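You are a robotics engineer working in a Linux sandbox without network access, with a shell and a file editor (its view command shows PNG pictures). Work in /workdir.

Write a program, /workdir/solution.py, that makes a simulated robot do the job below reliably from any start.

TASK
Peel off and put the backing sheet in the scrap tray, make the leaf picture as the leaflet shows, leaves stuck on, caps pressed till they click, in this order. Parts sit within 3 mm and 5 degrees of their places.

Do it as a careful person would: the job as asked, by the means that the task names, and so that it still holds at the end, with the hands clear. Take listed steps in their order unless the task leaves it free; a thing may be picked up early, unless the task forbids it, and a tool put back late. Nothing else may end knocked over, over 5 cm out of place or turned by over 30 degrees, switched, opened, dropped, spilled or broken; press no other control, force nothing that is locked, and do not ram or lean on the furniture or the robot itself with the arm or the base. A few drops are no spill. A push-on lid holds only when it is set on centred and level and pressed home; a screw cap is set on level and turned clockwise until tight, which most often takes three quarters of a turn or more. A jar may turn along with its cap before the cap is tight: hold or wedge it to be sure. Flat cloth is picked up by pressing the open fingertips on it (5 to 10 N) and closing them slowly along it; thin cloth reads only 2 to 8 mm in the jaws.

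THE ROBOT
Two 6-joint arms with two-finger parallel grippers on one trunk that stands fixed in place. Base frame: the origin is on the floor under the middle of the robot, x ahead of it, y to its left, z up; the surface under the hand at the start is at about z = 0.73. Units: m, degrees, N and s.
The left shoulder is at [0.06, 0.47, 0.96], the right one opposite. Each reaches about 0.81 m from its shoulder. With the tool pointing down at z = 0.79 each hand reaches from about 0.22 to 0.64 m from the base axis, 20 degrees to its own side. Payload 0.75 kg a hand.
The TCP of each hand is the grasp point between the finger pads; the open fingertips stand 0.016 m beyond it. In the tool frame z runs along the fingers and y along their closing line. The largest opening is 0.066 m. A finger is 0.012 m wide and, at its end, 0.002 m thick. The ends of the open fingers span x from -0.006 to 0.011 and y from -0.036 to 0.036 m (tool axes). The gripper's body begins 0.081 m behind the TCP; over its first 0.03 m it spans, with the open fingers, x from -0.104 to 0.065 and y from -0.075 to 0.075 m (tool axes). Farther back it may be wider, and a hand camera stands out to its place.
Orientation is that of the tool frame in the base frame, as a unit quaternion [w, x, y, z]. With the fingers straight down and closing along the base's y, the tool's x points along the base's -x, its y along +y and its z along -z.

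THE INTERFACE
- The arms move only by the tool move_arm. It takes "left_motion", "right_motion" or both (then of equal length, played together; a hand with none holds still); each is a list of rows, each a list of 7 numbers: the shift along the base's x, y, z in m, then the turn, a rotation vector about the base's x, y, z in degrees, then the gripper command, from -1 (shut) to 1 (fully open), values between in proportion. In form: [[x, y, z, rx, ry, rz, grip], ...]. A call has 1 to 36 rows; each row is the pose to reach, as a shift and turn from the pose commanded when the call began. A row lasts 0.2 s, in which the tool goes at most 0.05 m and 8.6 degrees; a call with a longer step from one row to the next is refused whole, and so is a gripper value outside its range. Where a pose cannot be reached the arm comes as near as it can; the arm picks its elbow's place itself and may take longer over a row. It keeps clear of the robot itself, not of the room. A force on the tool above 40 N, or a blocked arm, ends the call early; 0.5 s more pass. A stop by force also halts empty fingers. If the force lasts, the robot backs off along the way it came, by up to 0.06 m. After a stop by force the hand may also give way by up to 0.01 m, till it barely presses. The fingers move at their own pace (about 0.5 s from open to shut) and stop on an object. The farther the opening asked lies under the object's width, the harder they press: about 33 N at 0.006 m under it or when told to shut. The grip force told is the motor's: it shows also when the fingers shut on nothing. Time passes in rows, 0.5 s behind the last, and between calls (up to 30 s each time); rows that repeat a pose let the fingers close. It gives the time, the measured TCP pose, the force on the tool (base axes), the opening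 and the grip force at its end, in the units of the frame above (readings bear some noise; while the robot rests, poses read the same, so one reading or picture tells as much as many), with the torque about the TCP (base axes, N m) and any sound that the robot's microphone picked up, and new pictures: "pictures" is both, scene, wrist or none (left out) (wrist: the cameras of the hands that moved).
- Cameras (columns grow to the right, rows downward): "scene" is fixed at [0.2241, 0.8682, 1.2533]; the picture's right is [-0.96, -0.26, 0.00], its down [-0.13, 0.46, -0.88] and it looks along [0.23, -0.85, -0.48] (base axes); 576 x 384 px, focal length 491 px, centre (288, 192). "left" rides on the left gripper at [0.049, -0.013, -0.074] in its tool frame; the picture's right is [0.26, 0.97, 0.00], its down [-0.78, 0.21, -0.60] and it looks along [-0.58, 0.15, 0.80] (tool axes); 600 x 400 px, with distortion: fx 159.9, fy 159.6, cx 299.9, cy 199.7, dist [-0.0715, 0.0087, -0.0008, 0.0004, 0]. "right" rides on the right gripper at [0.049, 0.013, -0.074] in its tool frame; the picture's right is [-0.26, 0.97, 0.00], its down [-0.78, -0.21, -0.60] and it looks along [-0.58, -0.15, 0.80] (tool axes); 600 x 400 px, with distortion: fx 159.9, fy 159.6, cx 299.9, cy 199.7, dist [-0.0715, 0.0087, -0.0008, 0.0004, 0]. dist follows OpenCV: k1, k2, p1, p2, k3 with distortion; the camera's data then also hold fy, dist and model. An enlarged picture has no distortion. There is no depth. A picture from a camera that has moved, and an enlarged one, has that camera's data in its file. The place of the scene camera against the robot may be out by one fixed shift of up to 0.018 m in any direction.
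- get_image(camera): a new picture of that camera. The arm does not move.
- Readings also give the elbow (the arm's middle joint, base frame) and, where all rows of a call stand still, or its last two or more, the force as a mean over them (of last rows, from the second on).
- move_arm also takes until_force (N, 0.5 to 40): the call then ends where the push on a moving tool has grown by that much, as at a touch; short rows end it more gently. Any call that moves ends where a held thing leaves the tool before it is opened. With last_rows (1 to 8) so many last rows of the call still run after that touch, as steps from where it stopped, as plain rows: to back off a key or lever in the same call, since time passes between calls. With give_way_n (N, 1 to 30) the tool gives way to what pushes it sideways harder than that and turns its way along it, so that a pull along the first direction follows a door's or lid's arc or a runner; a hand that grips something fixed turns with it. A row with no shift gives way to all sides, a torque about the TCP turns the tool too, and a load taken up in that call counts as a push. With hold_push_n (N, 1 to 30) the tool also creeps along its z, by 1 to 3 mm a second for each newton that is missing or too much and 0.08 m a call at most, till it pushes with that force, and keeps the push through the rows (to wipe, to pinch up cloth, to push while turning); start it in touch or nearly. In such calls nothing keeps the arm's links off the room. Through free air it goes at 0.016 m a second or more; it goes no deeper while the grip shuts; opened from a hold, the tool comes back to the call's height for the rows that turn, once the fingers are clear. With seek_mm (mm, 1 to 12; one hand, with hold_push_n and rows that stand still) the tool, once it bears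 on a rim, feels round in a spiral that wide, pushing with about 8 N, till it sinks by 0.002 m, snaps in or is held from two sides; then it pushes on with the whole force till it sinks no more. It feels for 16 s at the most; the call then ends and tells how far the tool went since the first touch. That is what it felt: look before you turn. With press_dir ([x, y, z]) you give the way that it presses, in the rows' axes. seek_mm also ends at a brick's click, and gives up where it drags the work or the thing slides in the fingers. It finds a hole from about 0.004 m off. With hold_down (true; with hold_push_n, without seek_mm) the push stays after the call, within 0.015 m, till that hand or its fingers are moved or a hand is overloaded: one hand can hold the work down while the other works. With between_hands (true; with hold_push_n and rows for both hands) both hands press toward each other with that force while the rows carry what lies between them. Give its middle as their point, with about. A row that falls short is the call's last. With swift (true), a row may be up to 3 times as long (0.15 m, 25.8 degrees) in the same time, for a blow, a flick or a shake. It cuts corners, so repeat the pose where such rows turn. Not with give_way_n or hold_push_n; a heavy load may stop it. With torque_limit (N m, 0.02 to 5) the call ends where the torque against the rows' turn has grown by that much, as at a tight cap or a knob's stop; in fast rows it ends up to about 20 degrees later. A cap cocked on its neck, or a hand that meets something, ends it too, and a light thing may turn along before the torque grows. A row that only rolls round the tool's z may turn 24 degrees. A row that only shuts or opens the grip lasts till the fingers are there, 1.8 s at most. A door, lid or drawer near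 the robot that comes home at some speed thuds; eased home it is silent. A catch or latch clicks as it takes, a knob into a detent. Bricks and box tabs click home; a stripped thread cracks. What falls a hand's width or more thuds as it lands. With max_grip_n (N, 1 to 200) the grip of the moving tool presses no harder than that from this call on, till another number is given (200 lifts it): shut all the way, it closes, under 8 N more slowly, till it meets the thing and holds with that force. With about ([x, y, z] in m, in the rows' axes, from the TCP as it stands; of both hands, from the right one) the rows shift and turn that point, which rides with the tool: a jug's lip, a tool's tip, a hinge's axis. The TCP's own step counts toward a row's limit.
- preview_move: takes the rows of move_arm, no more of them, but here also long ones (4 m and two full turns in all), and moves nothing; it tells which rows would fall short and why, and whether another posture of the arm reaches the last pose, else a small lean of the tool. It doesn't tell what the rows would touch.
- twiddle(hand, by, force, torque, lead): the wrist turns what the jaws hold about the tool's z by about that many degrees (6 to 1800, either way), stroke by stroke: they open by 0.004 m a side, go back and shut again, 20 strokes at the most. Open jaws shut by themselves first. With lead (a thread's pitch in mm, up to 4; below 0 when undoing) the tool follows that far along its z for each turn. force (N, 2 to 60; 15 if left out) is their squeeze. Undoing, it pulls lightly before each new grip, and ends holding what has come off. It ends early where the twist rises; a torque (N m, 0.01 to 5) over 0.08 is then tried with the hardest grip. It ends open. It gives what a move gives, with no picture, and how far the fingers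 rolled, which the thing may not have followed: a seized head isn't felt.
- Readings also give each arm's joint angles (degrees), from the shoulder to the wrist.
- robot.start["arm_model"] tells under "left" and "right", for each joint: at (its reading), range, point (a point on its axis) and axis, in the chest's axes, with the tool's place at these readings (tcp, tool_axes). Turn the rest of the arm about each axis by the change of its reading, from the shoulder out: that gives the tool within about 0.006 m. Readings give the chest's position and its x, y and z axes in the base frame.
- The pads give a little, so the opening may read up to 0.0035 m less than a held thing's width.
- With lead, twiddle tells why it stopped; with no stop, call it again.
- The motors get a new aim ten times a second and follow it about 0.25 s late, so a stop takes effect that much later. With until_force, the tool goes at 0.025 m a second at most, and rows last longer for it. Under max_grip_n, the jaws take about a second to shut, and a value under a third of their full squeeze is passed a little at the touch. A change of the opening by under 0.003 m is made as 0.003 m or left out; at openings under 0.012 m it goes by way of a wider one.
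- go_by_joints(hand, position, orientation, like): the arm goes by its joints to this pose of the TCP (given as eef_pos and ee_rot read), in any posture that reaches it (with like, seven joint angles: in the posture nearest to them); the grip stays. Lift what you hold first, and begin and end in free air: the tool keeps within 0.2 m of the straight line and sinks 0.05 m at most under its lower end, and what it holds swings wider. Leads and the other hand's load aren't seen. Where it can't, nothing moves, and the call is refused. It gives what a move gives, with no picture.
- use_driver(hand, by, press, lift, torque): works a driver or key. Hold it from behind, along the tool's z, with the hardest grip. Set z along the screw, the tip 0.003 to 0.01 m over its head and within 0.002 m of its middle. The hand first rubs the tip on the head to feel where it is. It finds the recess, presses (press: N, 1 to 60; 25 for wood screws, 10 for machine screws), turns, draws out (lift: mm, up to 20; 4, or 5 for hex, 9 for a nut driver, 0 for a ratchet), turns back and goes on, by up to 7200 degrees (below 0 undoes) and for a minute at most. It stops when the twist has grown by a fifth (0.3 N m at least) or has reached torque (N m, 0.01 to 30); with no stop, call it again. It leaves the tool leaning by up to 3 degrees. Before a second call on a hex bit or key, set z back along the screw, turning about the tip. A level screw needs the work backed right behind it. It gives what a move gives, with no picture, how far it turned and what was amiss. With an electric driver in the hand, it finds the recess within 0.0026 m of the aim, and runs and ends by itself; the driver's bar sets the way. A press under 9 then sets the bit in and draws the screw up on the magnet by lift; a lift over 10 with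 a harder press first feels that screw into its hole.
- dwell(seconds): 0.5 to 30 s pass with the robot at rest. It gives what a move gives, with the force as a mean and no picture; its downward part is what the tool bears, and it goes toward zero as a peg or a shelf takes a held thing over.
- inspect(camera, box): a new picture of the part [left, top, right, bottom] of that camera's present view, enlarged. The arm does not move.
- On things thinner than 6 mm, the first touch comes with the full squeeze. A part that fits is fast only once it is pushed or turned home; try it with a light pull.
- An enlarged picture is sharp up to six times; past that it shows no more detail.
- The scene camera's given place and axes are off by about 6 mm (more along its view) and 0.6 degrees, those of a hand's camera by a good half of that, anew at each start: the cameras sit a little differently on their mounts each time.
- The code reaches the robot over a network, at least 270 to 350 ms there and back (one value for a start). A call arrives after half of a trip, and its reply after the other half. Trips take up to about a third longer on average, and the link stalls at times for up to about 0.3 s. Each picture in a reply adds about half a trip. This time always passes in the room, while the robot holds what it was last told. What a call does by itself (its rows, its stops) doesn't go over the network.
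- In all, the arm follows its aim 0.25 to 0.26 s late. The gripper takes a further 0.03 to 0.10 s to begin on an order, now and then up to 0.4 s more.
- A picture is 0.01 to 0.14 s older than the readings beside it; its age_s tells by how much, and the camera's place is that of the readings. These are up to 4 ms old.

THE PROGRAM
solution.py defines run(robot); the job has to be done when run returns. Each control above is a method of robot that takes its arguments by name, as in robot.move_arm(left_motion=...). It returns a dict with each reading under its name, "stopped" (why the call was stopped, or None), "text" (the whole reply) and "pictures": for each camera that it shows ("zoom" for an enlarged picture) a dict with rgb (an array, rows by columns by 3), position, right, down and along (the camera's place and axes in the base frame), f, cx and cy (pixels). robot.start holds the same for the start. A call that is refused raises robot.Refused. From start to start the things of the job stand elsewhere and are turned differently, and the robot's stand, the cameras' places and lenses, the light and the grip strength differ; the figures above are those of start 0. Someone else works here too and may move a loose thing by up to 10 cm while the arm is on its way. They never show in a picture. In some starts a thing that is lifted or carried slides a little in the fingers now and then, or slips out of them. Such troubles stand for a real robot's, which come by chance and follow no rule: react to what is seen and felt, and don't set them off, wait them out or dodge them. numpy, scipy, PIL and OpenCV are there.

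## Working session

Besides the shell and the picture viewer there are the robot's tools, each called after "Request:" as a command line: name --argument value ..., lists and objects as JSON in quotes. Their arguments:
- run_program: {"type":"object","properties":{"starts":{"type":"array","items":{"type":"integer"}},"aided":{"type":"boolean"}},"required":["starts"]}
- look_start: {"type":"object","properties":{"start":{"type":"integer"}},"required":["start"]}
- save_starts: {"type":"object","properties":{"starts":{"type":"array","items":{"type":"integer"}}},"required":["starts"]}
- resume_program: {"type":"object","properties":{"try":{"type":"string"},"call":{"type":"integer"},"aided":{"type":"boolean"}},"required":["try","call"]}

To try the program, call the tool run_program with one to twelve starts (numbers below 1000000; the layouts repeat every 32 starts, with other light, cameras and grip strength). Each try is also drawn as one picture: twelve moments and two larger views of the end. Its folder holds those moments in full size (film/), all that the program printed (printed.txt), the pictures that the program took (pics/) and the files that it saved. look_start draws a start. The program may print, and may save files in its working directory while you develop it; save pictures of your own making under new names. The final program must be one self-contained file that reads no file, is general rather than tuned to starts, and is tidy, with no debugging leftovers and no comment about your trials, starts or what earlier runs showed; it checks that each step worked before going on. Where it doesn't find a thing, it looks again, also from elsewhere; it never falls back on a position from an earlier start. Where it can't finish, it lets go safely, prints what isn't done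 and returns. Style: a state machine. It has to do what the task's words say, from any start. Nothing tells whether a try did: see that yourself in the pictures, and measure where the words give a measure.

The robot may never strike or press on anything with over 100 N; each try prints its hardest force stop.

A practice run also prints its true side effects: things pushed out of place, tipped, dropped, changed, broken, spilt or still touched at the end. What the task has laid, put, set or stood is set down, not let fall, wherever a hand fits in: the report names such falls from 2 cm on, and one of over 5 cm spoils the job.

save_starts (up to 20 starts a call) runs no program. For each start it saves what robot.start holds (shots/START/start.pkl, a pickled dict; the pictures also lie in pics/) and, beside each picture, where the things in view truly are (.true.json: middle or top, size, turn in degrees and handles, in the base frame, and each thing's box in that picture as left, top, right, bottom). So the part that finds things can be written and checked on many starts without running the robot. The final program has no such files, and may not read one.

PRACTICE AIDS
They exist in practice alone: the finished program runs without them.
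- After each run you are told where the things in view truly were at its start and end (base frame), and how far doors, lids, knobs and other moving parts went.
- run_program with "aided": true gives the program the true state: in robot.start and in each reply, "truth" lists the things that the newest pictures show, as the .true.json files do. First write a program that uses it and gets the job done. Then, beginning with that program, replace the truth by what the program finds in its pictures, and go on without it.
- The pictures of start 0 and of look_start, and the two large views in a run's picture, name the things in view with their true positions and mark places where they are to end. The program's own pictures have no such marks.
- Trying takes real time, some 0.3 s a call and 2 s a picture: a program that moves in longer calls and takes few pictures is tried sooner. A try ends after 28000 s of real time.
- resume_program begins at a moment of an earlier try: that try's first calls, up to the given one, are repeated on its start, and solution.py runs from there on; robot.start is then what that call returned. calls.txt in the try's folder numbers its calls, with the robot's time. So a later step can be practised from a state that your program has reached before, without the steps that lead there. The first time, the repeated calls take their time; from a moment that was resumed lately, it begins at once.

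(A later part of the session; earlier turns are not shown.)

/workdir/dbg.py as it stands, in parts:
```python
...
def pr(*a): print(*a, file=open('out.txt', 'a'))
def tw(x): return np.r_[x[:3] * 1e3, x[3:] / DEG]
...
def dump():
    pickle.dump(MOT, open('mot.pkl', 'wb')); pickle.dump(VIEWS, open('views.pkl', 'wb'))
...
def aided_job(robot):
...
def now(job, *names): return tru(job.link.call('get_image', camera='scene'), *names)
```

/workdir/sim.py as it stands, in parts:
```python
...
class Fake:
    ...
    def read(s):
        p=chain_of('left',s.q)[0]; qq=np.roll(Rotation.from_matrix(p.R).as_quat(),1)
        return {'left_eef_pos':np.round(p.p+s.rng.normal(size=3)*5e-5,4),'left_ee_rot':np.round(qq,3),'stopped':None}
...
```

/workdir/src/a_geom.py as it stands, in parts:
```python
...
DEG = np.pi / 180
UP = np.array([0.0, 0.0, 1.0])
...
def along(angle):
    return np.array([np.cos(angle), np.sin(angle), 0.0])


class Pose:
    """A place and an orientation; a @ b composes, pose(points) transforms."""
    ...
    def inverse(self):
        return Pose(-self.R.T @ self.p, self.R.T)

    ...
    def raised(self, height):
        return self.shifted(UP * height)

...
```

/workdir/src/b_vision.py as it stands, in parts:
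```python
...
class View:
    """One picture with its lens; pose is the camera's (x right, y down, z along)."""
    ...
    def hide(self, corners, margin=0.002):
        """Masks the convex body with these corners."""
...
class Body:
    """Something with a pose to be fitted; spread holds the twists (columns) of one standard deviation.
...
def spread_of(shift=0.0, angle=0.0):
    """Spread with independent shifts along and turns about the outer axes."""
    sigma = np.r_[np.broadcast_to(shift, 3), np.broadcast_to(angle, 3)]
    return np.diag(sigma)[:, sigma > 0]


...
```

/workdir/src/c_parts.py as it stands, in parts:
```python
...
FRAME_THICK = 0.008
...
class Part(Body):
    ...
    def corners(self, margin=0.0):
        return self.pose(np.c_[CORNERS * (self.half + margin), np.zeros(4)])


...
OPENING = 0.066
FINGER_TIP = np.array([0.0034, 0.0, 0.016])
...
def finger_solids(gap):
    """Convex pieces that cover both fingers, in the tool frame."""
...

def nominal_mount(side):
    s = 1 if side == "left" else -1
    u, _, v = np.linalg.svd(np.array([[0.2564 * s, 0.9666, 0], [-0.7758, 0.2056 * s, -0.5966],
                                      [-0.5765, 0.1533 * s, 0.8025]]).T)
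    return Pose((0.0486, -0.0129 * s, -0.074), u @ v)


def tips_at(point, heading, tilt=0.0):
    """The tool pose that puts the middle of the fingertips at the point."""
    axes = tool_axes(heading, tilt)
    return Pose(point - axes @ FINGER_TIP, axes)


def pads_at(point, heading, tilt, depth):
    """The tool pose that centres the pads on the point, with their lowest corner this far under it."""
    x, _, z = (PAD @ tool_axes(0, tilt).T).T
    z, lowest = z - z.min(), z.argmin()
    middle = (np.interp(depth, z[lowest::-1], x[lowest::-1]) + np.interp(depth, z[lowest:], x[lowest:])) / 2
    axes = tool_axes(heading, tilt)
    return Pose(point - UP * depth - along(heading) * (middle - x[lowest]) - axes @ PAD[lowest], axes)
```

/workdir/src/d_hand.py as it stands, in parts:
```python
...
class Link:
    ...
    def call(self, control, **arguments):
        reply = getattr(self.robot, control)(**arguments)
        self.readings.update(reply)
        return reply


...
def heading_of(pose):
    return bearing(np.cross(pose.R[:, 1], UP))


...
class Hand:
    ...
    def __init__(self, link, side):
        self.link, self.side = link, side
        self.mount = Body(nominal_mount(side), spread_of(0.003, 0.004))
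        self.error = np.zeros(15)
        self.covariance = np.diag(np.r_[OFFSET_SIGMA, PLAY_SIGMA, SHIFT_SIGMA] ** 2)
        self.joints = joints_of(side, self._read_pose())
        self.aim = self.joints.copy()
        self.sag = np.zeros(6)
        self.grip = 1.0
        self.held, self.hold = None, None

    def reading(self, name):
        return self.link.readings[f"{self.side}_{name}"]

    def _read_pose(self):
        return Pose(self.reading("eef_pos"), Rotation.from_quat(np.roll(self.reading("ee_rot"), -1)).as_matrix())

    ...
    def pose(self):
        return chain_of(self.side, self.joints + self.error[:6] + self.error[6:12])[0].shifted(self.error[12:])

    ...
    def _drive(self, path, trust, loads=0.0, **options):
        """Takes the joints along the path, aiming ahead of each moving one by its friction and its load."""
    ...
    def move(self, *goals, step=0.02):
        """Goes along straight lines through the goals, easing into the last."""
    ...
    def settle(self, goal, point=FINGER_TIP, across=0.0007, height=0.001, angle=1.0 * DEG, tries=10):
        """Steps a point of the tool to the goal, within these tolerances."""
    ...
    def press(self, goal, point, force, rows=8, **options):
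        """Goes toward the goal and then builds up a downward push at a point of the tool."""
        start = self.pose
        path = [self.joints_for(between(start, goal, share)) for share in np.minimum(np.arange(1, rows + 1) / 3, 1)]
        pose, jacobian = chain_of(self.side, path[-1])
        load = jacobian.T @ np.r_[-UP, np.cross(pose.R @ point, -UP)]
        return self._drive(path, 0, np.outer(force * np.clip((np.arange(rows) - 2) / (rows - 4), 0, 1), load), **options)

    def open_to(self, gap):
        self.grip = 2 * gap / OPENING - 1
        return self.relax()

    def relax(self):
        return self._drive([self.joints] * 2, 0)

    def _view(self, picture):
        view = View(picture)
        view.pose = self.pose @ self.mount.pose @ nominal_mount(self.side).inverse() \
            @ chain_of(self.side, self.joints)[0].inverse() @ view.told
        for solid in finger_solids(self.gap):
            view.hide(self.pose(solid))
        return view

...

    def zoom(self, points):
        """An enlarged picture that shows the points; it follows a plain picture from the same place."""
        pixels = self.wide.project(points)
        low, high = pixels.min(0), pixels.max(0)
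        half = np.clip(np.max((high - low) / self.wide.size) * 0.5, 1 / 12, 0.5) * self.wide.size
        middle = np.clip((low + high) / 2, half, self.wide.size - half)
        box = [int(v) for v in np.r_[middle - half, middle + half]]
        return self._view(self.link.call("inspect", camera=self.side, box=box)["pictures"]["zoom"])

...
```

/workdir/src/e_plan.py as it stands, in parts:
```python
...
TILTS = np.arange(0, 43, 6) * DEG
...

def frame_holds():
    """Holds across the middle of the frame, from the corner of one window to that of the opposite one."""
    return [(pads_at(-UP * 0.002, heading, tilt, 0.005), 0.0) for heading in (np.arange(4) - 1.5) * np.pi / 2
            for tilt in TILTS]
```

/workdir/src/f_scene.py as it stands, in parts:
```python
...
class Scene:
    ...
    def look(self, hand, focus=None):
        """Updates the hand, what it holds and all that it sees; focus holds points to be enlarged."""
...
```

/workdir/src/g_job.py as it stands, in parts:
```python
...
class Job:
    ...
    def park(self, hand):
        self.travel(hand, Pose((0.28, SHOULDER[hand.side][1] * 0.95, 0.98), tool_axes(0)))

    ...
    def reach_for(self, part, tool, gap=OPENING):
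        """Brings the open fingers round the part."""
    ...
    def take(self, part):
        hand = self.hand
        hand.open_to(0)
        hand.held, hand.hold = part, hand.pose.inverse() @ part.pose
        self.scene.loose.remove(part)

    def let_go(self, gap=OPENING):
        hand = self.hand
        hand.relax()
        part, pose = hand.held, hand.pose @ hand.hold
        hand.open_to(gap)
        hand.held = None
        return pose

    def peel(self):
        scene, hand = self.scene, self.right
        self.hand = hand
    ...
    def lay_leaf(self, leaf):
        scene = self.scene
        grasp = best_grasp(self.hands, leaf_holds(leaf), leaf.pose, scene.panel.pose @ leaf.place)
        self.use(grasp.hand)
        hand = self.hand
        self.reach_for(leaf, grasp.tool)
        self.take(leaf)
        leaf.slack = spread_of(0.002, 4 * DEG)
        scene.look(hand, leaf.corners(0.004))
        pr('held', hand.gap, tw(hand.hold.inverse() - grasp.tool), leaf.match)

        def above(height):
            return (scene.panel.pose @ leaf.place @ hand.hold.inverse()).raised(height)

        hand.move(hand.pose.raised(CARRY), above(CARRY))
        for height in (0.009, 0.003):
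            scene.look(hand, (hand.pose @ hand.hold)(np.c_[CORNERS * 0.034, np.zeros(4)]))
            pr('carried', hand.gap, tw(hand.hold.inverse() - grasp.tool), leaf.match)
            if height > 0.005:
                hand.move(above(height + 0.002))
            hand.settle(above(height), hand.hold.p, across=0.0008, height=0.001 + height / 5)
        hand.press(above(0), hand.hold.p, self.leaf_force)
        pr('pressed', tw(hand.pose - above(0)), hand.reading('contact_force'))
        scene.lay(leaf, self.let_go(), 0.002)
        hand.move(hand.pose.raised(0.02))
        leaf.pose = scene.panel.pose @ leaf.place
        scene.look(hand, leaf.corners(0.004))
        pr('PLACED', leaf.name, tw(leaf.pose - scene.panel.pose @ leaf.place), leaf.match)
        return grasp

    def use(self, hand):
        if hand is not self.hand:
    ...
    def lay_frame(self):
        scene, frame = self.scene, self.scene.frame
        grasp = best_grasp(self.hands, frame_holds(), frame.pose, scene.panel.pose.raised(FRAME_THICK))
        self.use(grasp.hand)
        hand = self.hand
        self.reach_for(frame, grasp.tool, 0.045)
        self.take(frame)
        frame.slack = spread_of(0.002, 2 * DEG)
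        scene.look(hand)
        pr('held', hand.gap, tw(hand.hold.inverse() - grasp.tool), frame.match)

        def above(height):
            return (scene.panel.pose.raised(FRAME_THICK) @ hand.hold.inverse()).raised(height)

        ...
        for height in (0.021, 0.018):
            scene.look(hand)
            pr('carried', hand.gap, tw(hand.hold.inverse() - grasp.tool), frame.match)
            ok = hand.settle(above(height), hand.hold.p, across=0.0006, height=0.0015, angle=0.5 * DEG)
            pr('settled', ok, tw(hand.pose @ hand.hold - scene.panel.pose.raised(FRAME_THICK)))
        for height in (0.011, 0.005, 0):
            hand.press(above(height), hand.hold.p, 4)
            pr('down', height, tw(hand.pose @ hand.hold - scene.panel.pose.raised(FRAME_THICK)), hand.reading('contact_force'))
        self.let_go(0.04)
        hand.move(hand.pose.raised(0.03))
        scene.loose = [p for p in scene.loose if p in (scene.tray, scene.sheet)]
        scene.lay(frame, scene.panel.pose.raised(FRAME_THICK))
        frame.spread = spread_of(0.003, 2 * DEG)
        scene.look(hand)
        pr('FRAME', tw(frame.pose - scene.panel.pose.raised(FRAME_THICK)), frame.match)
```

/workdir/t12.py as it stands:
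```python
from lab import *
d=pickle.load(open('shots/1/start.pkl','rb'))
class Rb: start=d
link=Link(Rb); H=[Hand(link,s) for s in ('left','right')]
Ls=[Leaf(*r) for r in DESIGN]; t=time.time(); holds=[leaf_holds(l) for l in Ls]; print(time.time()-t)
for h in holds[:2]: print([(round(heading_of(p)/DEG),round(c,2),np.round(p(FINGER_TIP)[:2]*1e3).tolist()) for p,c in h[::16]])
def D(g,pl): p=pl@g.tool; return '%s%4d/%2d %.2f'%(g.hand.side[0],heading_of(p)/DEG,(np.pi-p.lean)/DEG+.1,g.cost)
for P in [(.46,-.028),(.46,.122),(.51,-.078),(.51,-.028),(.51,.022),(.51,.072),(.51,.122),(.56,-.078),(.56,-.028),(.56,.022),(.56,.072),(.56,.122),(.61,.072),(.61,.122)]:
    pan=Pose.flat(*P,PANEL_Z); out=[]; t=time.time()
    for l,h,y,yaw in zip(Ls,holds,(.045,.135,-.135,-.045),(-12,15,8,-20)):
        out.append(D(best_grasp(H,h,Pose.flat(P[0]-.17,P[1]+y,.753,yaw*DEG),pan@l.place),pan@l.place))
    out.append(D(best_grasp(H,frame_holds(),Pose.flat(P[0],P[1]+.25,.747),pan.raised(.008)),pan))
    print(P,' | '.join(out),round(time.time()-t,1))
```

Request:
run_program --starts '[5]' --aided true

```text
start 5: the program ran to its end; ended at 57 s after 34 calls; force stops 0; side effects: none; picture: runs/027_start5/film.png
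truly, at the start (base frame, m): backing sheet middle [0.51, 0.022, 0.761], turned -90.0 degrees; scrap tray top [0.51, -0.223, 0.743], turned -90.0 degrees; inked leaf middle [0.34, 0.067, 0.75], turned -102.0 degrees; inked leaf middle [0.34, 0.157, 0.75], turned -75.0 degrees; inked leaf middle [0.34, -0.113, 0.75], turned -82.0 degrees; inked leaf middle [0.34, -0.023, 0.75], turned -110.0 degrees; window frame middle [0.51, 0.272, 0.743], turned -88.0 degrees; corner cap middle [0.315, 0.363, 0.745], turned -166.0 degrees; corner cap middle [0.279, 0.134, 0.745], turned 58.0 degrees; corner cap middle [0.289, -0.213, 0.745], turned 159.0 degrees; corner cap middle [0.286, -0.334, 0.745], turned 2.0 degrees; picture work board middle [0.45, 0.022, 0.738], turned -90.0 degrees; foil panel middle [0.51, 0.022, 0.751], turned -90.0 degrees; leaf pane middle [0.446, 0.508, 0.739], turned 0.0 degrees; scrap tray middle [0.51, -0.223, 0.749], turned -90.0 degrees; leaf pane middle [0.552, 0.496, 0.739], turned 144.0 degrees
truly, at the end (base frame, m): backing sheet middle [0.51, 0.022, 0.761], turned -90.0 degrees; inked leaf middle [0.34, 0.067, 0.75], turned -102.0 degrees; inked leaf middle [0.34, 0.157, 0.75], turned -75.0 degrees; inked leaf middle [0.34, -0.113, 0.75], turned -82.0 degrees; inked leaf middle [0.34, -0.023, 0.75], turned -110.0 degrees; window frame middle [0.51, 0.272, 0.743], turned -88.0 degrees; corner cap middle [0.315, 0.363, 0.745], turned -166.0 degrees; corner cap middle [0.279, 0.134, 0.745], turned 58.0 degrees; corner cap middle [0.289, -0.213, 0.745], turned 159.0 degrees; corner cap middle [0.286, -0.334, 0.745], turned 2.0 degrees; leaf pane middle [0.446, 0.508, 0.739], turned 0.0 degrees; leaf pane middle [0.444, 0.592, 0.739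], turned -94.0 degrees; leaf pane middle [0.552, 0.496, 0.739], turned 144.0 degrees; leaf pane middle [0.545, 0.574, 0.739], turned 38.0 degrees; scrap tray middle [0.51, -0.223, 0.749], turned -90.0 degrees; leaf pane middle [0.671, 0.512, 0.74], turned 86.0 degrees
```

```bash
cd /workdir; cat $(ls -d runs/* | tail -1)/out.txt | cut -c1-330
```

```text
left [-1.93  0.89  2.27 -0.05  0.11  0.05]
[-2.14  0.83  2.28 -0.03  0.    0.03] base [ 2.13  0.81 -2.29  0.03  0.   -0.03]
[-2.22  0.93  2.39  0.03  0.04  0.02] base [ 2.23  0.91 -2.4  -0.03  0.04 -0.02]
  get [ 2.23  1.01 -2.5  -0.03  0.04 -0.02]
[-1.61  1.15  2.06  0.09 -0.04 -0.01] base [ 2.18 -1.51 -1.04 -0.08  0.05 -0.03]
[-1.66  1.15  1.97  0.05 -0.03  0.09] base [ 2.18 -1.51 -0.94 -0.02 -0.01 -0.1 ]
  get [ 2.18 -1.51 -0.94 -0.03 -0.02 -0.1 ]
[-2.57  0.17  2.38 -0.06  0.08 -0.05] base [ 1.56  2.12 -2.32 -0.03  0.09  0.05]
[-2.43  0.18  2.38 -0.06  0.07 -0.04] base [ 1.46  2.02 -2.32 -0.02  0.09  0.04]
  get [ 1.46  2.02 -2.32 -0.01  0.09  0.04]
[-2.06  0.74  2.54  0.02 -0.    0.04] base [ 2.05  0.67 -2.56 -0.02 -0.   -0.04]
[-2.2   0.74  2.44  0.03  0.1   0.04] base [ 2.2   0.67 -2.46 -0.03  0.1  -0.04]
  get [ 2.3   0.67 -2.36 -0.03  0.09 -0.04]
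right [-0.46  0.31 -0.04 -0.09 -0.03  0.01]
[-0.46  0.29  0.19 -0.02 -0.05 -0.01] base [ 0.45  0.29 -0.19  0.02 -0.05  0.01]
[-0.46  0.19  0.09 -0.03 -0.04 -0.01] base [ 0.45  0.19 -0.09  0.03 -0.04  0.01]
  get [ 0.35  0.19 -0.09  0.03 -0.04  0.01]
[-0.7   0.01  0.02 -0.05  0.11 -0.04] base [ 0.31  0.55  0.32 -0.08  0.07  0.07]
[-0.58 -0.54  0.22 -0.1   0.06 -0.  ] base [ 0.77  0.26  0.08 -0.01  0.11  0.05]
  get [ 0.77  0.36  0.18  0.05  0.14 -0.02]
[-0.37  0.02 -0.   -0.04 -0.02 -0.07] base [ 0.26 -0.27  0.01  0.01 -0.04  0.07]
[-0.37  0.02 -0.   -0.03 -0.02 -0.07] base [ 0.26 -0.27  0.01  0.   -0.03  0.07]
  get [ 0.26 -0.27  0.01  0.   -0.03  0.06]
[-0.65  0.15 -0.2   0.04  0.08 -0.04] base [ 0.66  0.14  0.2  -0.04  0.08  0.04]
[-0.66  0.05 -0.21  0.03  0.1  -0.04] base [ 0.66  0.04  0.2  -0.03  0.1   0.04]
  get [ 0.76  0.04  0.2  -0.03  0.09  0.04]
```

```bash
cd /workdir; python - <<'E'
s=open('src/d_hand.py').read()
s=s.replace("        self.mount = Body(nominal_mount(side), spread_of(0.003, 0.004))\n","        self.mount, self.wide = None, None\n")
a=s.index("    def _view(self"); b=s.index("    def zoom(")
s=s[:a]+'''    def _placed(self, view):
        view.pose = self.pose @ self.mount.pose @ Pose(R=self.wide.told.R.T @ view.told.R)
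        for solid in finger_solids(self.gap):
            view.hide(self.pose(solid))
        return view

    def picture(self):
        self.wide = View(self._drive([self.joints], 0, pictures="wrist")["pictures"][self.side])
        self.mount = self.mount or Body(self._read_pose().inverse() @ self.wide.told, spread_of(0.003, 0.004))
        return self._placed(self.wide)

'''+s[b:]
s=s.replace('''return self._view(self.link.call("inspect", camera=self.side, box=box)["pictures"]["zoom"])''','''return self._placed(View(self.link.call("inspect", camera=self.side, box=box)["pictures"]["zoom"]))''')
open('src/d_hand.py','w').write(s)
s=open('src/c_parts.py').read()
a=s.index("def nominal_mount"); b=s.index("def tips_at")
open('lab.py','a').write(s[a:b])
s=s[:a]+s[b:]
open('src/c_parts.py','w').write(s)
s=open('src/e_plan.py').read()
a=s.index("def frame_holds")
s=s[:a]+'''def frame_holds():
    """Holds across a bar of the frame, short of its middle."""
    return [(pads_at(-along(heading) * offset - UP * 0.003, heading, tilt, 0.0035), 4 * offset)
            for heading in np.arange(4) * np.pi / 2 for offset in (0.018, 0.03, 0.045, 0.06) for tilt in TILTS]
'''
open('src/e_plan.py','w').write(s)
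s=open('src/g_job.py').read()
s=s.replace("self.reach_for(frame, grasp.tool, 0.045)","pr('grasp', grasp.cost, tw(np.r_[grasp.tool.p, 0, np.pi - grasp.tool.lean, heading_of(grasp.tool)]))\n        self.reach_for(frame, grasp.tool, 0.026)").replace("self.let_go(0.04)","self.let_go(0.022)")
s=s.replace('''        return grasp

''','''        hand.open_to(0)
        top = pads_at(leaf.pose.p, heading_of(hand.pose), np.pi - hand.pose.lean, 0.0001)
        hand.move(top.raised(0.005))
        hand.settle(top.raised(0.003), across=0.002, height=0.0015, angle=3 * DEG)
        hand.press(top.raised(-0.0005), FINGER_TIP, 12)
        self.link.call("dwell", seconds=1.5)
        pr('stick', tw(hand.pose - top), hand.reading('contact_force'))
        hand.relax()
        hand.move(top.raised(0.025))
        hand.open_to(OPENING)
        scene.look(hand, leaf.corners(0.004))
        pr('STUCK', leaf.name, tw(leaf.pose - scene.panel.pose @ leaf.place), leaf.match)

''')
s=s.replace("        scene.loose = [p for p in scene.loose if p in (scene.tray, scene.sheet)]\n","        scene.loose.remove(scene.panel)\n")
s=s.replace("pr('FRAME', tw(frame.pose - scene.panel.pose.raised(FRAME_THICK)), frame.match)","pr('FRAME', tw(frame.pose - scene.panel.pose.raised(FRAME_THICK)), frame.match, now(self, 'frame', 'foil', 'inked'))")
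open('src/g_job.py','w').write(s)
E
python t12.py | tail -14 | cut -d'|' -f5
cat > exp.py <<'E'
def run(robot):
    try:
        job = aided_job(robot); job.peel()
        for leaf in job.scene.leaves:
            job.leaf_force = 1; job.lay_leaf(leaf)
        job.lay_frame()
        job.park(job.hand)
    finally: dump()
E
./build.sh dbg.py exp.py
```

```text
 l -90/30 0.33 0.6
 l   0/ 0 0.07 0.7
 l -90/42 1.01 0.6
 l -90/36 0.61 0.6
 l -90/36 0.38 0.7
 l   0/18 0.23 0.6
 l   0/ 6 0.11 0.6
 l -90/ 0 1.72 0.6
 l -90/42 1.26 0.7
 l   0/30 0.77 0.6
 l   0/18 0.39 0.6
 l   0/18 0.20 0.6
 l   0/24 0.75 0.6
 l   0/18 0.42 0.6
```

Request:
run_program --starts '[5,4,11]' --aided true

```text
start 5: the program crashed; ended at 69 s after 35 calls; force stops 0; side effects: none; picture: runs/028_start5/film.png
truly, at the start (base frame, m): backing sheet middle [0.51, 0.022, 0.761], turned -90.0 degrees; scrap tray top [0.51, -0.223, 0.743], turned -90.0 degrees; inked leaf middle [0.34, 0.067, 0.75], turned -102.0 degrees; inked leaf middle [0.34, 0.157, 0.75], turned -75.0 degrees; inked leaf middle [0.34, -0.113, 0.75], turned -82.0 degrees; inked leaf middle [0.34, -0.023, 0.75], turned -110.0 degrees; window frame middle [0.51, 0.272, 0.743], turned -88.0 degrees; corner cap middle [0.315, 0.363, 0.745], turned -166.0 degrees; corner cap middle [0.279, 0.134, 0.745], turned 58.0 degrees; corner cap middle [0.289, -0.213, 0.745], turned 159.0 degrees; corner cap middle [0.286, -0.334, 0.745], turned 2.0 degrees; picture work board middle [0.45, 0.022, 0.738], turned -90.0 degrees; foil panel middle [0.51, 0.022, 0.751], turned -90.0 degrees; leaf pane middle [0.446, 0.508, 0.739], turned 0.0 degrees; scrap tray middle [0.51, -0.223, 0.749], turned -90.0 degrees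; leaf pane middle [0.552, 0.496, 0.739], turned 144.0 degrees
truly, at the end (base frame, m): backing sheet middle [0.51, -0.225, 0.758], turned -90.0 degrees; scrap tray top [0.51, -0.223, 0.743], turned -90.0 degrees; inked leaf middle [0.34, 0.067, 0.75], turned -102.0 degrees; inked leaf middle [0.34, 0.157, 0.75], turned -75.0 degrees; inked leaf middle [0.34, -0.113, 0.75], turned -82.0 degrees; inked leaf middle [0.34, -0.023, 0.75], turned -110.0 degrees; window frame middle [0.51, 0.272, 0.743], turned -88.0 degrees; corner cap middle [0.315, 0.363, 0.745], turned -166.0 degrees; corner cap middle [0.279, 0.134, 0.745], turned 58.0 degrees; corner cap middle [0.289, -0.213, 0.745], turned 159.0 degrees; corner cap middle [0.286, -0.334, 0.745], turned 2.0 degrees; picture work board middle [0.45, 0.022, 0.738], turned -90.0 degrees; foil panel middle [0.507, 0.02, 0.751], turned -90.0 degrees; scrap tray middle [0.51, -0.223, 0.749], turned -90.0 degrees; leaf pane middle [0.446, 0.508, 0.739], turned 0.0 degrees; leaf picture leaflet middle [0.773, -0.069, 0.863], turned -89.0 degrees
Traceback (most recent call last):
  File "solution.py", line 1124, in run
    job.leaf_force = 1; job.lay_leaf(leaf)
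                        ~~~~~~~~~~~~^^^^^^
  File "solution.py", line 987, in lay_leaf
    self.reach_for(leaf, grasp.tool)
    ~~~~~~~~~~~~~~^^^^^^^^^^^^^^^^^^
  File "solution.py", line 930, in reach_for
    raise Setback(f"the {part.name} isn't where it was")
<run_path>.Setback: the red leaf isn't where it was

start 4: the program ran to its end; ended at 389 s after 250 calls; force stops 0; side effects: none; picture: runs/028_start4/film.png
truly, at the start (base frame, m): backing sheet middle [0.51, 0.072, 0.761], turned -90.0 degrees; scrap tray top [0.51, -0.173, 0.743], turned -90.0 degrees; inked leaf middle [0.34, 0.117, 0.75], turned -102.0 degrees; inked leaf middle [0.34, 0.207, 0.75], turned -75.0 degrees; inked leaf middle [0.34, -0.063, 0.75], turned -82.0 degrees; inked leaf middle [0.34, 0.027, 0.75], turned -110.0 degrees; window frame middle [0.51, 0.322, 0.743], turned -88.0 degrees; corner cap middle [0.368, 0.451, 0.736], turned 170.0 degrees; corner cap middle [0.261, 0.036, 0.736], turned -138.0 degrees; corner cap middle [0.29, -0.169, 0.745], turned -153.0 degrees; corner cap middle [0.263, -0.034, 0.737], turned 96.0 degrees; picture work board middle [0.45, 0.072, 0.738], turned -90.0 degrees; scrap tray middle [0.51, -0.173, 0.749], turned -90.0 degrees; foil panel middle [0.51, 0.072, 0.751], turned -90.0 degrees
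truly, at the end (base frame, m): backing sheet middle [0.509, -0.175, 0.758], turned -90.0 degrees; scrap tray top [0.51, -0.173, 0.743], turned -90.0 degrees; inked leaf middle [0.553, 0.121, 0.749], turned -27.0 degrees; inked leaf middle [0.549, 0.034, 0.749], turned -115.0 degrees; inked leaf middle [0.47, 0.117, 0.749], turned -51.0 degrees; inked leaf middle [0.469, 0.036, 0.749], turned -125.0 degrees; window frame middle [0.511, 0.076, 0.754], turned -90.0 degrees; corner cap middle [0.261, 0.036, 0.736], turned -138.0 degrees; corner cap middle [0.29, -0.169, 0.745], turned -153.0 degrees; corner cap middle [0.263, -0.034, 0.737], turned 96.0 degrees; leaf pane middle [0.446, 0.558, 0.739], turned 0.0 degrees; leaf pane middle [0.443, 0.642, 0.739], turned -94.0 degrees; leaf pane middle [0.551, 0.547, 0.739], turned 144.0 degrees; leaf pane middle [0.545, 0.624, 0.739], turned 38.0 degrees; scrap tray middle [0.51, -0.173, 0.749], turned -90.0 degrees

start 11: the program ran to its end; ended at 384 s after 263 calls; force stops 0; side effects: none; picture: runs/028_start11/film.png
truly, at the start (base frame, m): backing sheet middle [0.46, 0.122, 0.761], turned -90.0 degrees; scrap tray top [0.46, -0.123, 0.743], turned -90.0 degrees; inked leaf middle [0.29, 0.167, 0.75], turned -102.0 degrees; inked leaf middle [0.29, 0.257, 0.75], turned -75.0 degrees; inked leaf middle [0.29, -0.013, 0.75], turned -82.0 degrees; inked leaf middle [0.29, 0.077, 0.75], turned -110.0 degrees; window frame middle [0.46, 0.372, 0.743], turned -88.0 degrees; corner cap middle [0.299, 0.362, 0.745], turned -139.0 degrees; corner cap middle [0.284, 0.322, 0.745], turned 150.0 degrees; corner cap middle [0.226, 0.123, 0.745], turned -169.0 degrees; corner cap middle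 [0.267, -0.125, 0.745], turned 145.0 degrees; picture work board middle [0.4, 0.122, 0.738], turned -90.0 degrees; scrap tray middle [0.46, -0.123, 0.749], turned -90.0 degrees; foil panel middle [0.46, 0.122, 0.751], turned -90.0 degrees; leaf picture leaflet middle [0.736, 0.121, 0.863], turned -85.0 degrees; leaf pane middle [0.396, 0.608, 0.739], turned 0.0 degrees
truly, at the end (base frame, m): backing sheet middle [0.46, -0.126, 0.758], turned -90.0 degrees; inked leaf middle [0.5, 0.159, 0.749], turned -65.0 degrees; inked leaf middle [0.499, 0.077, 0.749], turned -116.0 degrees; inked leaf middle [0.416, 0.159, 0.749], turned -51.0 degrees; inked leaf middle [0.416, 0.078, 0.749], turned -124.0 degrees; window frame middle [0.459, 0.117, 0.75], turned -90.0 degrees; corner cap middle [0.299, 0.362, 0.745], turned -139.0 degrees; corner cap middle [0.284, 0.322, 0.745], turned 150.0 degrees; corner cap middle [0.226, 0.123, 0.745], turned -169.0 degrees; corner cap middle [0.267, -0.125, 0.745], turned 145.0 degrees; leaf pane middle [0.396, 0.608, 0.739], turned 0.0 degrees; leaf pane middle [0.393, 0.692, 0.739], turned -94.0 degrees; leaf pane middle [0.501, 0.597, 0.739], turned 144.0 degrees; leaf pane middle [0.494, 0.674, 0.739], turned 38.0 degrees; picture work board middle [0.4, 0.122, 0.738], turned -90.0 degrees; scrap tray middle [0.46, -0.123, 0.749], turned -90.0 degrees
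```

```bash
cd /workdir; for d in $(ls -d runs/* | tail -3); do echo == $d; cat $d/out.txt | grep -v ' look ' | sed 's/inked l/L/g' | cut -c1-330; done
```

```text
== runs/028_start11
calib True
calib True
lean 27.5 0.046316216006456745
shut 0.0 [ 1.31  0.28  2.54  0.46 -0.43 -0.56] [-1.0, -0.4, 0.1] [('backing', [0.447, 0.108, 0.809], -84.0, 38), ('foil pa', [0.457, 0.119, 0.751], -90.0, 0)]
lifted 0.0 [('backing', [0.447, 0.108, 0.845], -84.0, 38), ('foil pa', [0.457, 0.119, 0.751], -90.0, 0)]
over -10.0 0.0 [('backing', [0.456, -0.121, 0.809], -89.0, 2), ('foil pa', [0.457, 0.119, 0.751], -90.0, 0)]
put [('backing', [0.459, -0.126, 0.758], -90.0, 0), ('foil pa', [0.457, 0.119, 0.751], -90.0, 0)]
held 0.0488 [-0.52 -0.14  0.31 -0.94  0.64  0.13] 0.7192462327541881
carried 0.0488 [-0.71 -0.27  0.57 -0.55  0.68  0.15] 0.7227929619179702
carried 0.0488 [-0.6  -0.25  0.42 -0.61  0.74  0.12] 0.7108016882259027
pressed [ 0.99  0.12  1.1   0.18 -0.09  0.06] [14.5, -10.4, -4.0]
PLACED red leaf [0.62 0.64 0.   0.   0.   0.11] 0.49698767874772454
stick [-0.86  0.26 -0.52 -0.01 -0.05  0.08] [3.9, -3.1, 18.8]
STUCK red leaf [0.55 0.67 0.   0.   0.   0.07] 0.6423471687722057
held 0.0563 [ 0.42  0.01  0.16 -0.66  1.01  0.4 ] 0.6280044868379108
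carried 0.0563 [ 0.6   0.19 -0.26 -0.55  0.27  0.05] 0.7109289572118872
carried 0.0563 [ 0.62  0.32 -0.26 -0.88  0.39 -0.08] 0.7343381678897036
pressed [ 0.52  0.9   0.11 -0.02 -0.1  -0.1 ] [0.0, 0.0, 4.8]
PLACED green leaf [ 0.09  0.9   0.    0.    0.   -0.58] 0.6853237838630757
stick [ 0.11  1.12  0.47  0.3  -0.01 -0.01] [-8.2, 7.6, 18.6]
STUCK green leaf [-0.01  0.97  0.    0.    0.   -0.59] 0.6694705378326937
held 0.0542 [-0.34 -0.1   0.63  0.68  0.04  0.12] 0.6436359967295427
carried 0.0542 [-0.16 -0.23  0.85  0.57  0.45  0.14] 0.6251299053385798
carried 0.0542 [-0.4  -0.07  0.62  0.51 -0.15  0.05] 0.6668363037755561
pressed [-0.13  1.33 -0.8   0.17  0.35 -0.27] [-3.0, 4.3, 7.2]
PLACED orange leaf [-0.93  0.89  0.    0.    0.   -0.76] 0.6321070937758554
stick [ 0.11  0.28  0.31 -0.04  0.1  -0.34] [-4.8, 3.5, 19.3]
STUCK orange leaf [-1.07  0.95  0.    0.    0.   -0.74] 0.6356569196708711
held 0.049 [-0.25 -0.52  0.85  0.98  0.83  0.11] 0.7468396438843561
carried 0.049 [-0.39 -0.56  1.07  1.1   1.02  0.03] 0.7495326937170714
carried 0.049 [-0.27 -0.64  1.24  1.15  1.53  0.27] 0.719249071570746
pressed [-0.27  0.98 -0.86  0.26  0.12 -0.  ] [-8.5, 9.7, 4.3]
PLACED purple leaf [-1.19  1.17  0.    0.    0.    0.52] 0.6401769007983847
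stick [ 0.28  0.55  0.31 -0.01 -0.   -0.14] [-5.3, 4.3, 17.8]
STUCK purple leaf [-1.26  1.13  0.    0.    0.    0.45] 0.6490778597930188
grasp 0.072 [-14.83  -0.     9.5    0.     0.     0.  ]
held 0.0111 [ 0.35 -0.03 -0.12 -0.02  0.18  0.09] 0.7704149395440196
lifted 0.0111 [ 0.23 -0.12 -0.02  0.08  0.27  0.01] 0.5901827426322537
carried 0.0111 [ 0.31  0.01 -0.06  0.02  0.3   0.09] 0.6837266281670185
settled False [-0.23 -0.17 20.86  0.34  0.32  0.16]
carried 0.0111 [ 0.32  0.02 -0.13 -0.03  0.39  0.06] 0.6087029269451026
settled False [-1.54  0.53 16.86  0.16  0.49 -0.28]
down 0.011 [-0.73  1.22  6.98  0.34  0.17 -0.12] [-0.6, 1.7, 3.5]
down 0.005 [-0.1   0.29  2.3   0.08 -0.04 -0.05] [-4.9, 3.9, 2.2]
down 0 [ 1.14 -0.99 -0.47 -0.29 -0.35 -0.08] [3.2, -2.4, 8.2]
FRAME [ 0.68 -0.73 -0.22  0.19  0.09  0.14] 0.6553750719644489 [('L', [0.5, 0.159, 0.749], -65.0, 0), ('L', [0.499, 0.077, 0.749], -116.0, 0), ('L', [0.416, 0.159, 0.749], -51.0, 0), ('L', [0.416, 0.078, 0.749], -124.0, 0), ('window ', [0.459, 0.117, 0.75], -90.0, 0), ('foil pa', [0.458, 0.117, 0.751], -90.0, 0)]
== runs/028_start4
calib True
calib True
lean 27.5 0.03993970973292038
shut 0.0 [ 1.94  0.05  3.1  -0.07 -0.93 -0.07] [-1.3, -3.1, 0.6] [('backing', [0.498, 0.058, 0.808], -83.0, 38), ('foil pa', [0.506, 0.069, 0.751], -90.0, 0)]
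lifted 0.0 [('backing', [0.497, 0.058, 0.844], -83.0, 38), ('foil pa', [0.506, 0.069, 0.751], -90.0, 0)]
over -10.0 0.0 [('backing', [0.505, -0.171, 0.806], -89.0, 2), ('foil pa', [0.506, 0.069, 0.751], -90.0, 0)]
put [('backing', [0.509, -0.175, 0.758], -90.0, 0), ('foil pa', [0.506, 0.069, 0.751], -90.0, 0)]
held 0.057 [ 0.12 -0.54 -0.73 -0.99 -0.95  0.43] 0.8197175697511689
carried 0.057 [ 0.1  -0.47 -0.65 -0.96 -0.88  0.38] 0.8072529975320412
   REPLY 91.0 ['stopped in row 3 (left hand): the held thing left the tool; the commanded pose is now the measured one'] stopped in row 3 (left hand): the held thing left the tool; the commanded pose is now the measured one
carried 0.0 [ 0.1  -0.47 -0.65 -0.96 -0.88  0.38] 0.16221718547630945
pressed [ 1.48 -1.09  5.6  -0.44 -0.26 -0.03] [-2.2, 1.2, 17.0]
PLACED red leaf [ 0.13  2.45  0.    0.    0.   -0.1 ] 0.22212425009376294
stick [ 1.73 -0.72  1.34 -0.28  0.13  0.02] [-8.5, 4.8, 18.2]
STUCK red leaf [ 0.46  0.21  0.    0.    0.   -0.38] 0.19194539349461137
held 0.0523 [-0.69  0.31 -0.42 -0.25 -0.58 -1.03] 0.6459605660888856
carried 0.0523 [-0.89  0.08 -0.36 -0.24 -1.09 -0.63] 0.7316599883786711
carried 0.0523 [-1.19  0.04 -0.11 -0.22 -1.12 -0.55] 0.7292164983822662
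pressed [-0.19 -0.23 -0.11  0.13  0.02  0.05] [0.4, 0.0, 5.3]
PLACED green leaf [-0.72 -0.11  0.    0.    0.   -0.02] 0.655947444848634
stick [ 1.1  -0.18  0.53 -0.07 -0.09 -0.09] [0.9, -0.6, 16.6]
STUCK green leaf [-1.29  0.05  0.    0.    0.    0.08] 0.6699813597111732
held 0.0542 [ 0.44 -0.54 -0.8  -0.89  1.43 -0.88] 0.6862045108537618
carried 0.0542 [ 0.39 -0.43 -0.78 -1.09  1.29 -0.87] 0.7476442465389437
carried 0.0542 [ 0.42 -0.56 -0.86 -0.93  1.36 -0.91] 0.7178351128114172
pressed [ 0.03  0.41  0.75 -0.13 -0.04  0.08] [-2.8, 1.8, 4.2]
PLACED orange leaf [ 1.04 -0.52  0.    0.    0.   -0.35] 0.6746371124327267
stick [ 0.24  0.33  0.61 -0.17  0.12  0.09] [-2.2, 2.2, 16.8]
STUCK orange leaf [ 1.   -0.45  0.    0.    0.   -0.42] 0.662222627422566
held 0.049 [-1.09 -0.31 -0.21 -0.26 -0.38 -0.17] 0.7155583212030716
carried 0.049 [-1.02 -0.38 -0.42 -0.19 -0.65 -0.2 ] 0.6442439838640366
carried 0.049 [-0.89 -0.39 -0.51  0.07 -0.66  0.11] 0.737111086809677
pressed [0.35 0.77 0.27 0.   0.13 0.07] [-10.4, 12.5, 4.2]
PLACED purple leaf [0.49 0.93 0.   0.   0.   0.2 ] 0.7318104866703846
stick [ 2.15  0.11  0.42 -0.09 -0.39  0.09] [-7.0, 8.0, 16.0]
STUCK purple leaf [0.4  0.99 0.   0.   0.   0.19] 0.7408627143293751
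grasp 0.20057142857142857 [-18.7   -0.    11.25   0.    18.     0.  ]
held 0.011 [-0.96 -0.19  0.21  0.01  0.3  -0.16] 0.76909481969553
lifted 0.011 [-0.9  -0.3   0.4   0.28  0.52 -0.13] 0.6615193481536011
carried 0.011 [-0.78 -0.29  0.26  0.24  0.67 -0.07] 0.6696736519894322
settled False [ 0.07 -0.48 21.04  0.25  0.16 -0.08]
carried 0.011 [-1.43 -0.25  2.24  0.09 -1.65 -0.14] 0.7105182663388813
   REPLY 365.0 ['stopped in row 1 (left hand): the held thing left the tool; the commanded pose is now the measured one'] stopped in row 1 (left hand): the held thing left the tool; the commanded pose is now the measured one
settled False [-0.27 -1.78 18.89 -0.68 -0.01 -0.19]
down 0.011 [-0.96  0.49  8.29 -0.02  0.23 -0.12] [0.5, 0.3, 3.0]
down 0.005 [ 0.53 -0.79  7.92 -0.36 -0.12 -0.19] [-8.7, 8.0, 10.7]
down 0 [ 1.97 -2.13  7.54 -0.49 -0.57 -0.22] [2.4, -3.8, 14.8]
FRAME [ 0.55  3.85  0.92  1.74  0.04 -0.23] 0.765637947035114 [('L', [0.553, 0.121, 0.749], -27.0, 0), ('L', [0.549, 0.034, 0.749], -115.0, 0), ('L', [0.47, 0.117, 0.749], -51.0, 0), ('L', [0.469, 0.036, 0.749], -125.0, 0), ('window ', [0.511, 0.076, 0.754], -90.0, 2), ('foil pa', [0.51, 0.075, 0.751], -90.0, 0)]
== runs/028_start5
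calib False
calib True
lean 14.999999999999998 0
shut 0.0 [ 0.93  0.85 -0.95  0.17 -0.3  -0.21] [0.8, 2.1, 0.5] [('backing', [0.503, 0.015, 0.794], -88.0, 25), ('foil pa', [0.507, 0.02, 0.751], -90.0, 0)]
lifted 0.0 [('backing', [0.502, 0.015, 0.833], -87.0, 25), ('foil pa', [0.507, 0.02, 0.751], -90.0, 0)]
over -10.0 0.0 [('backing', [0.511, -0.221, 0.811], -90.0, 2), ('foil pa', [0.507, 0.02, 0.751], -90.0, 0)]
put [('backing', [0.51, -0.225, 0.758], -90.0, 0), ('foil pa', [0.507, 0.02, 0.751], -90.0, 0)]
```

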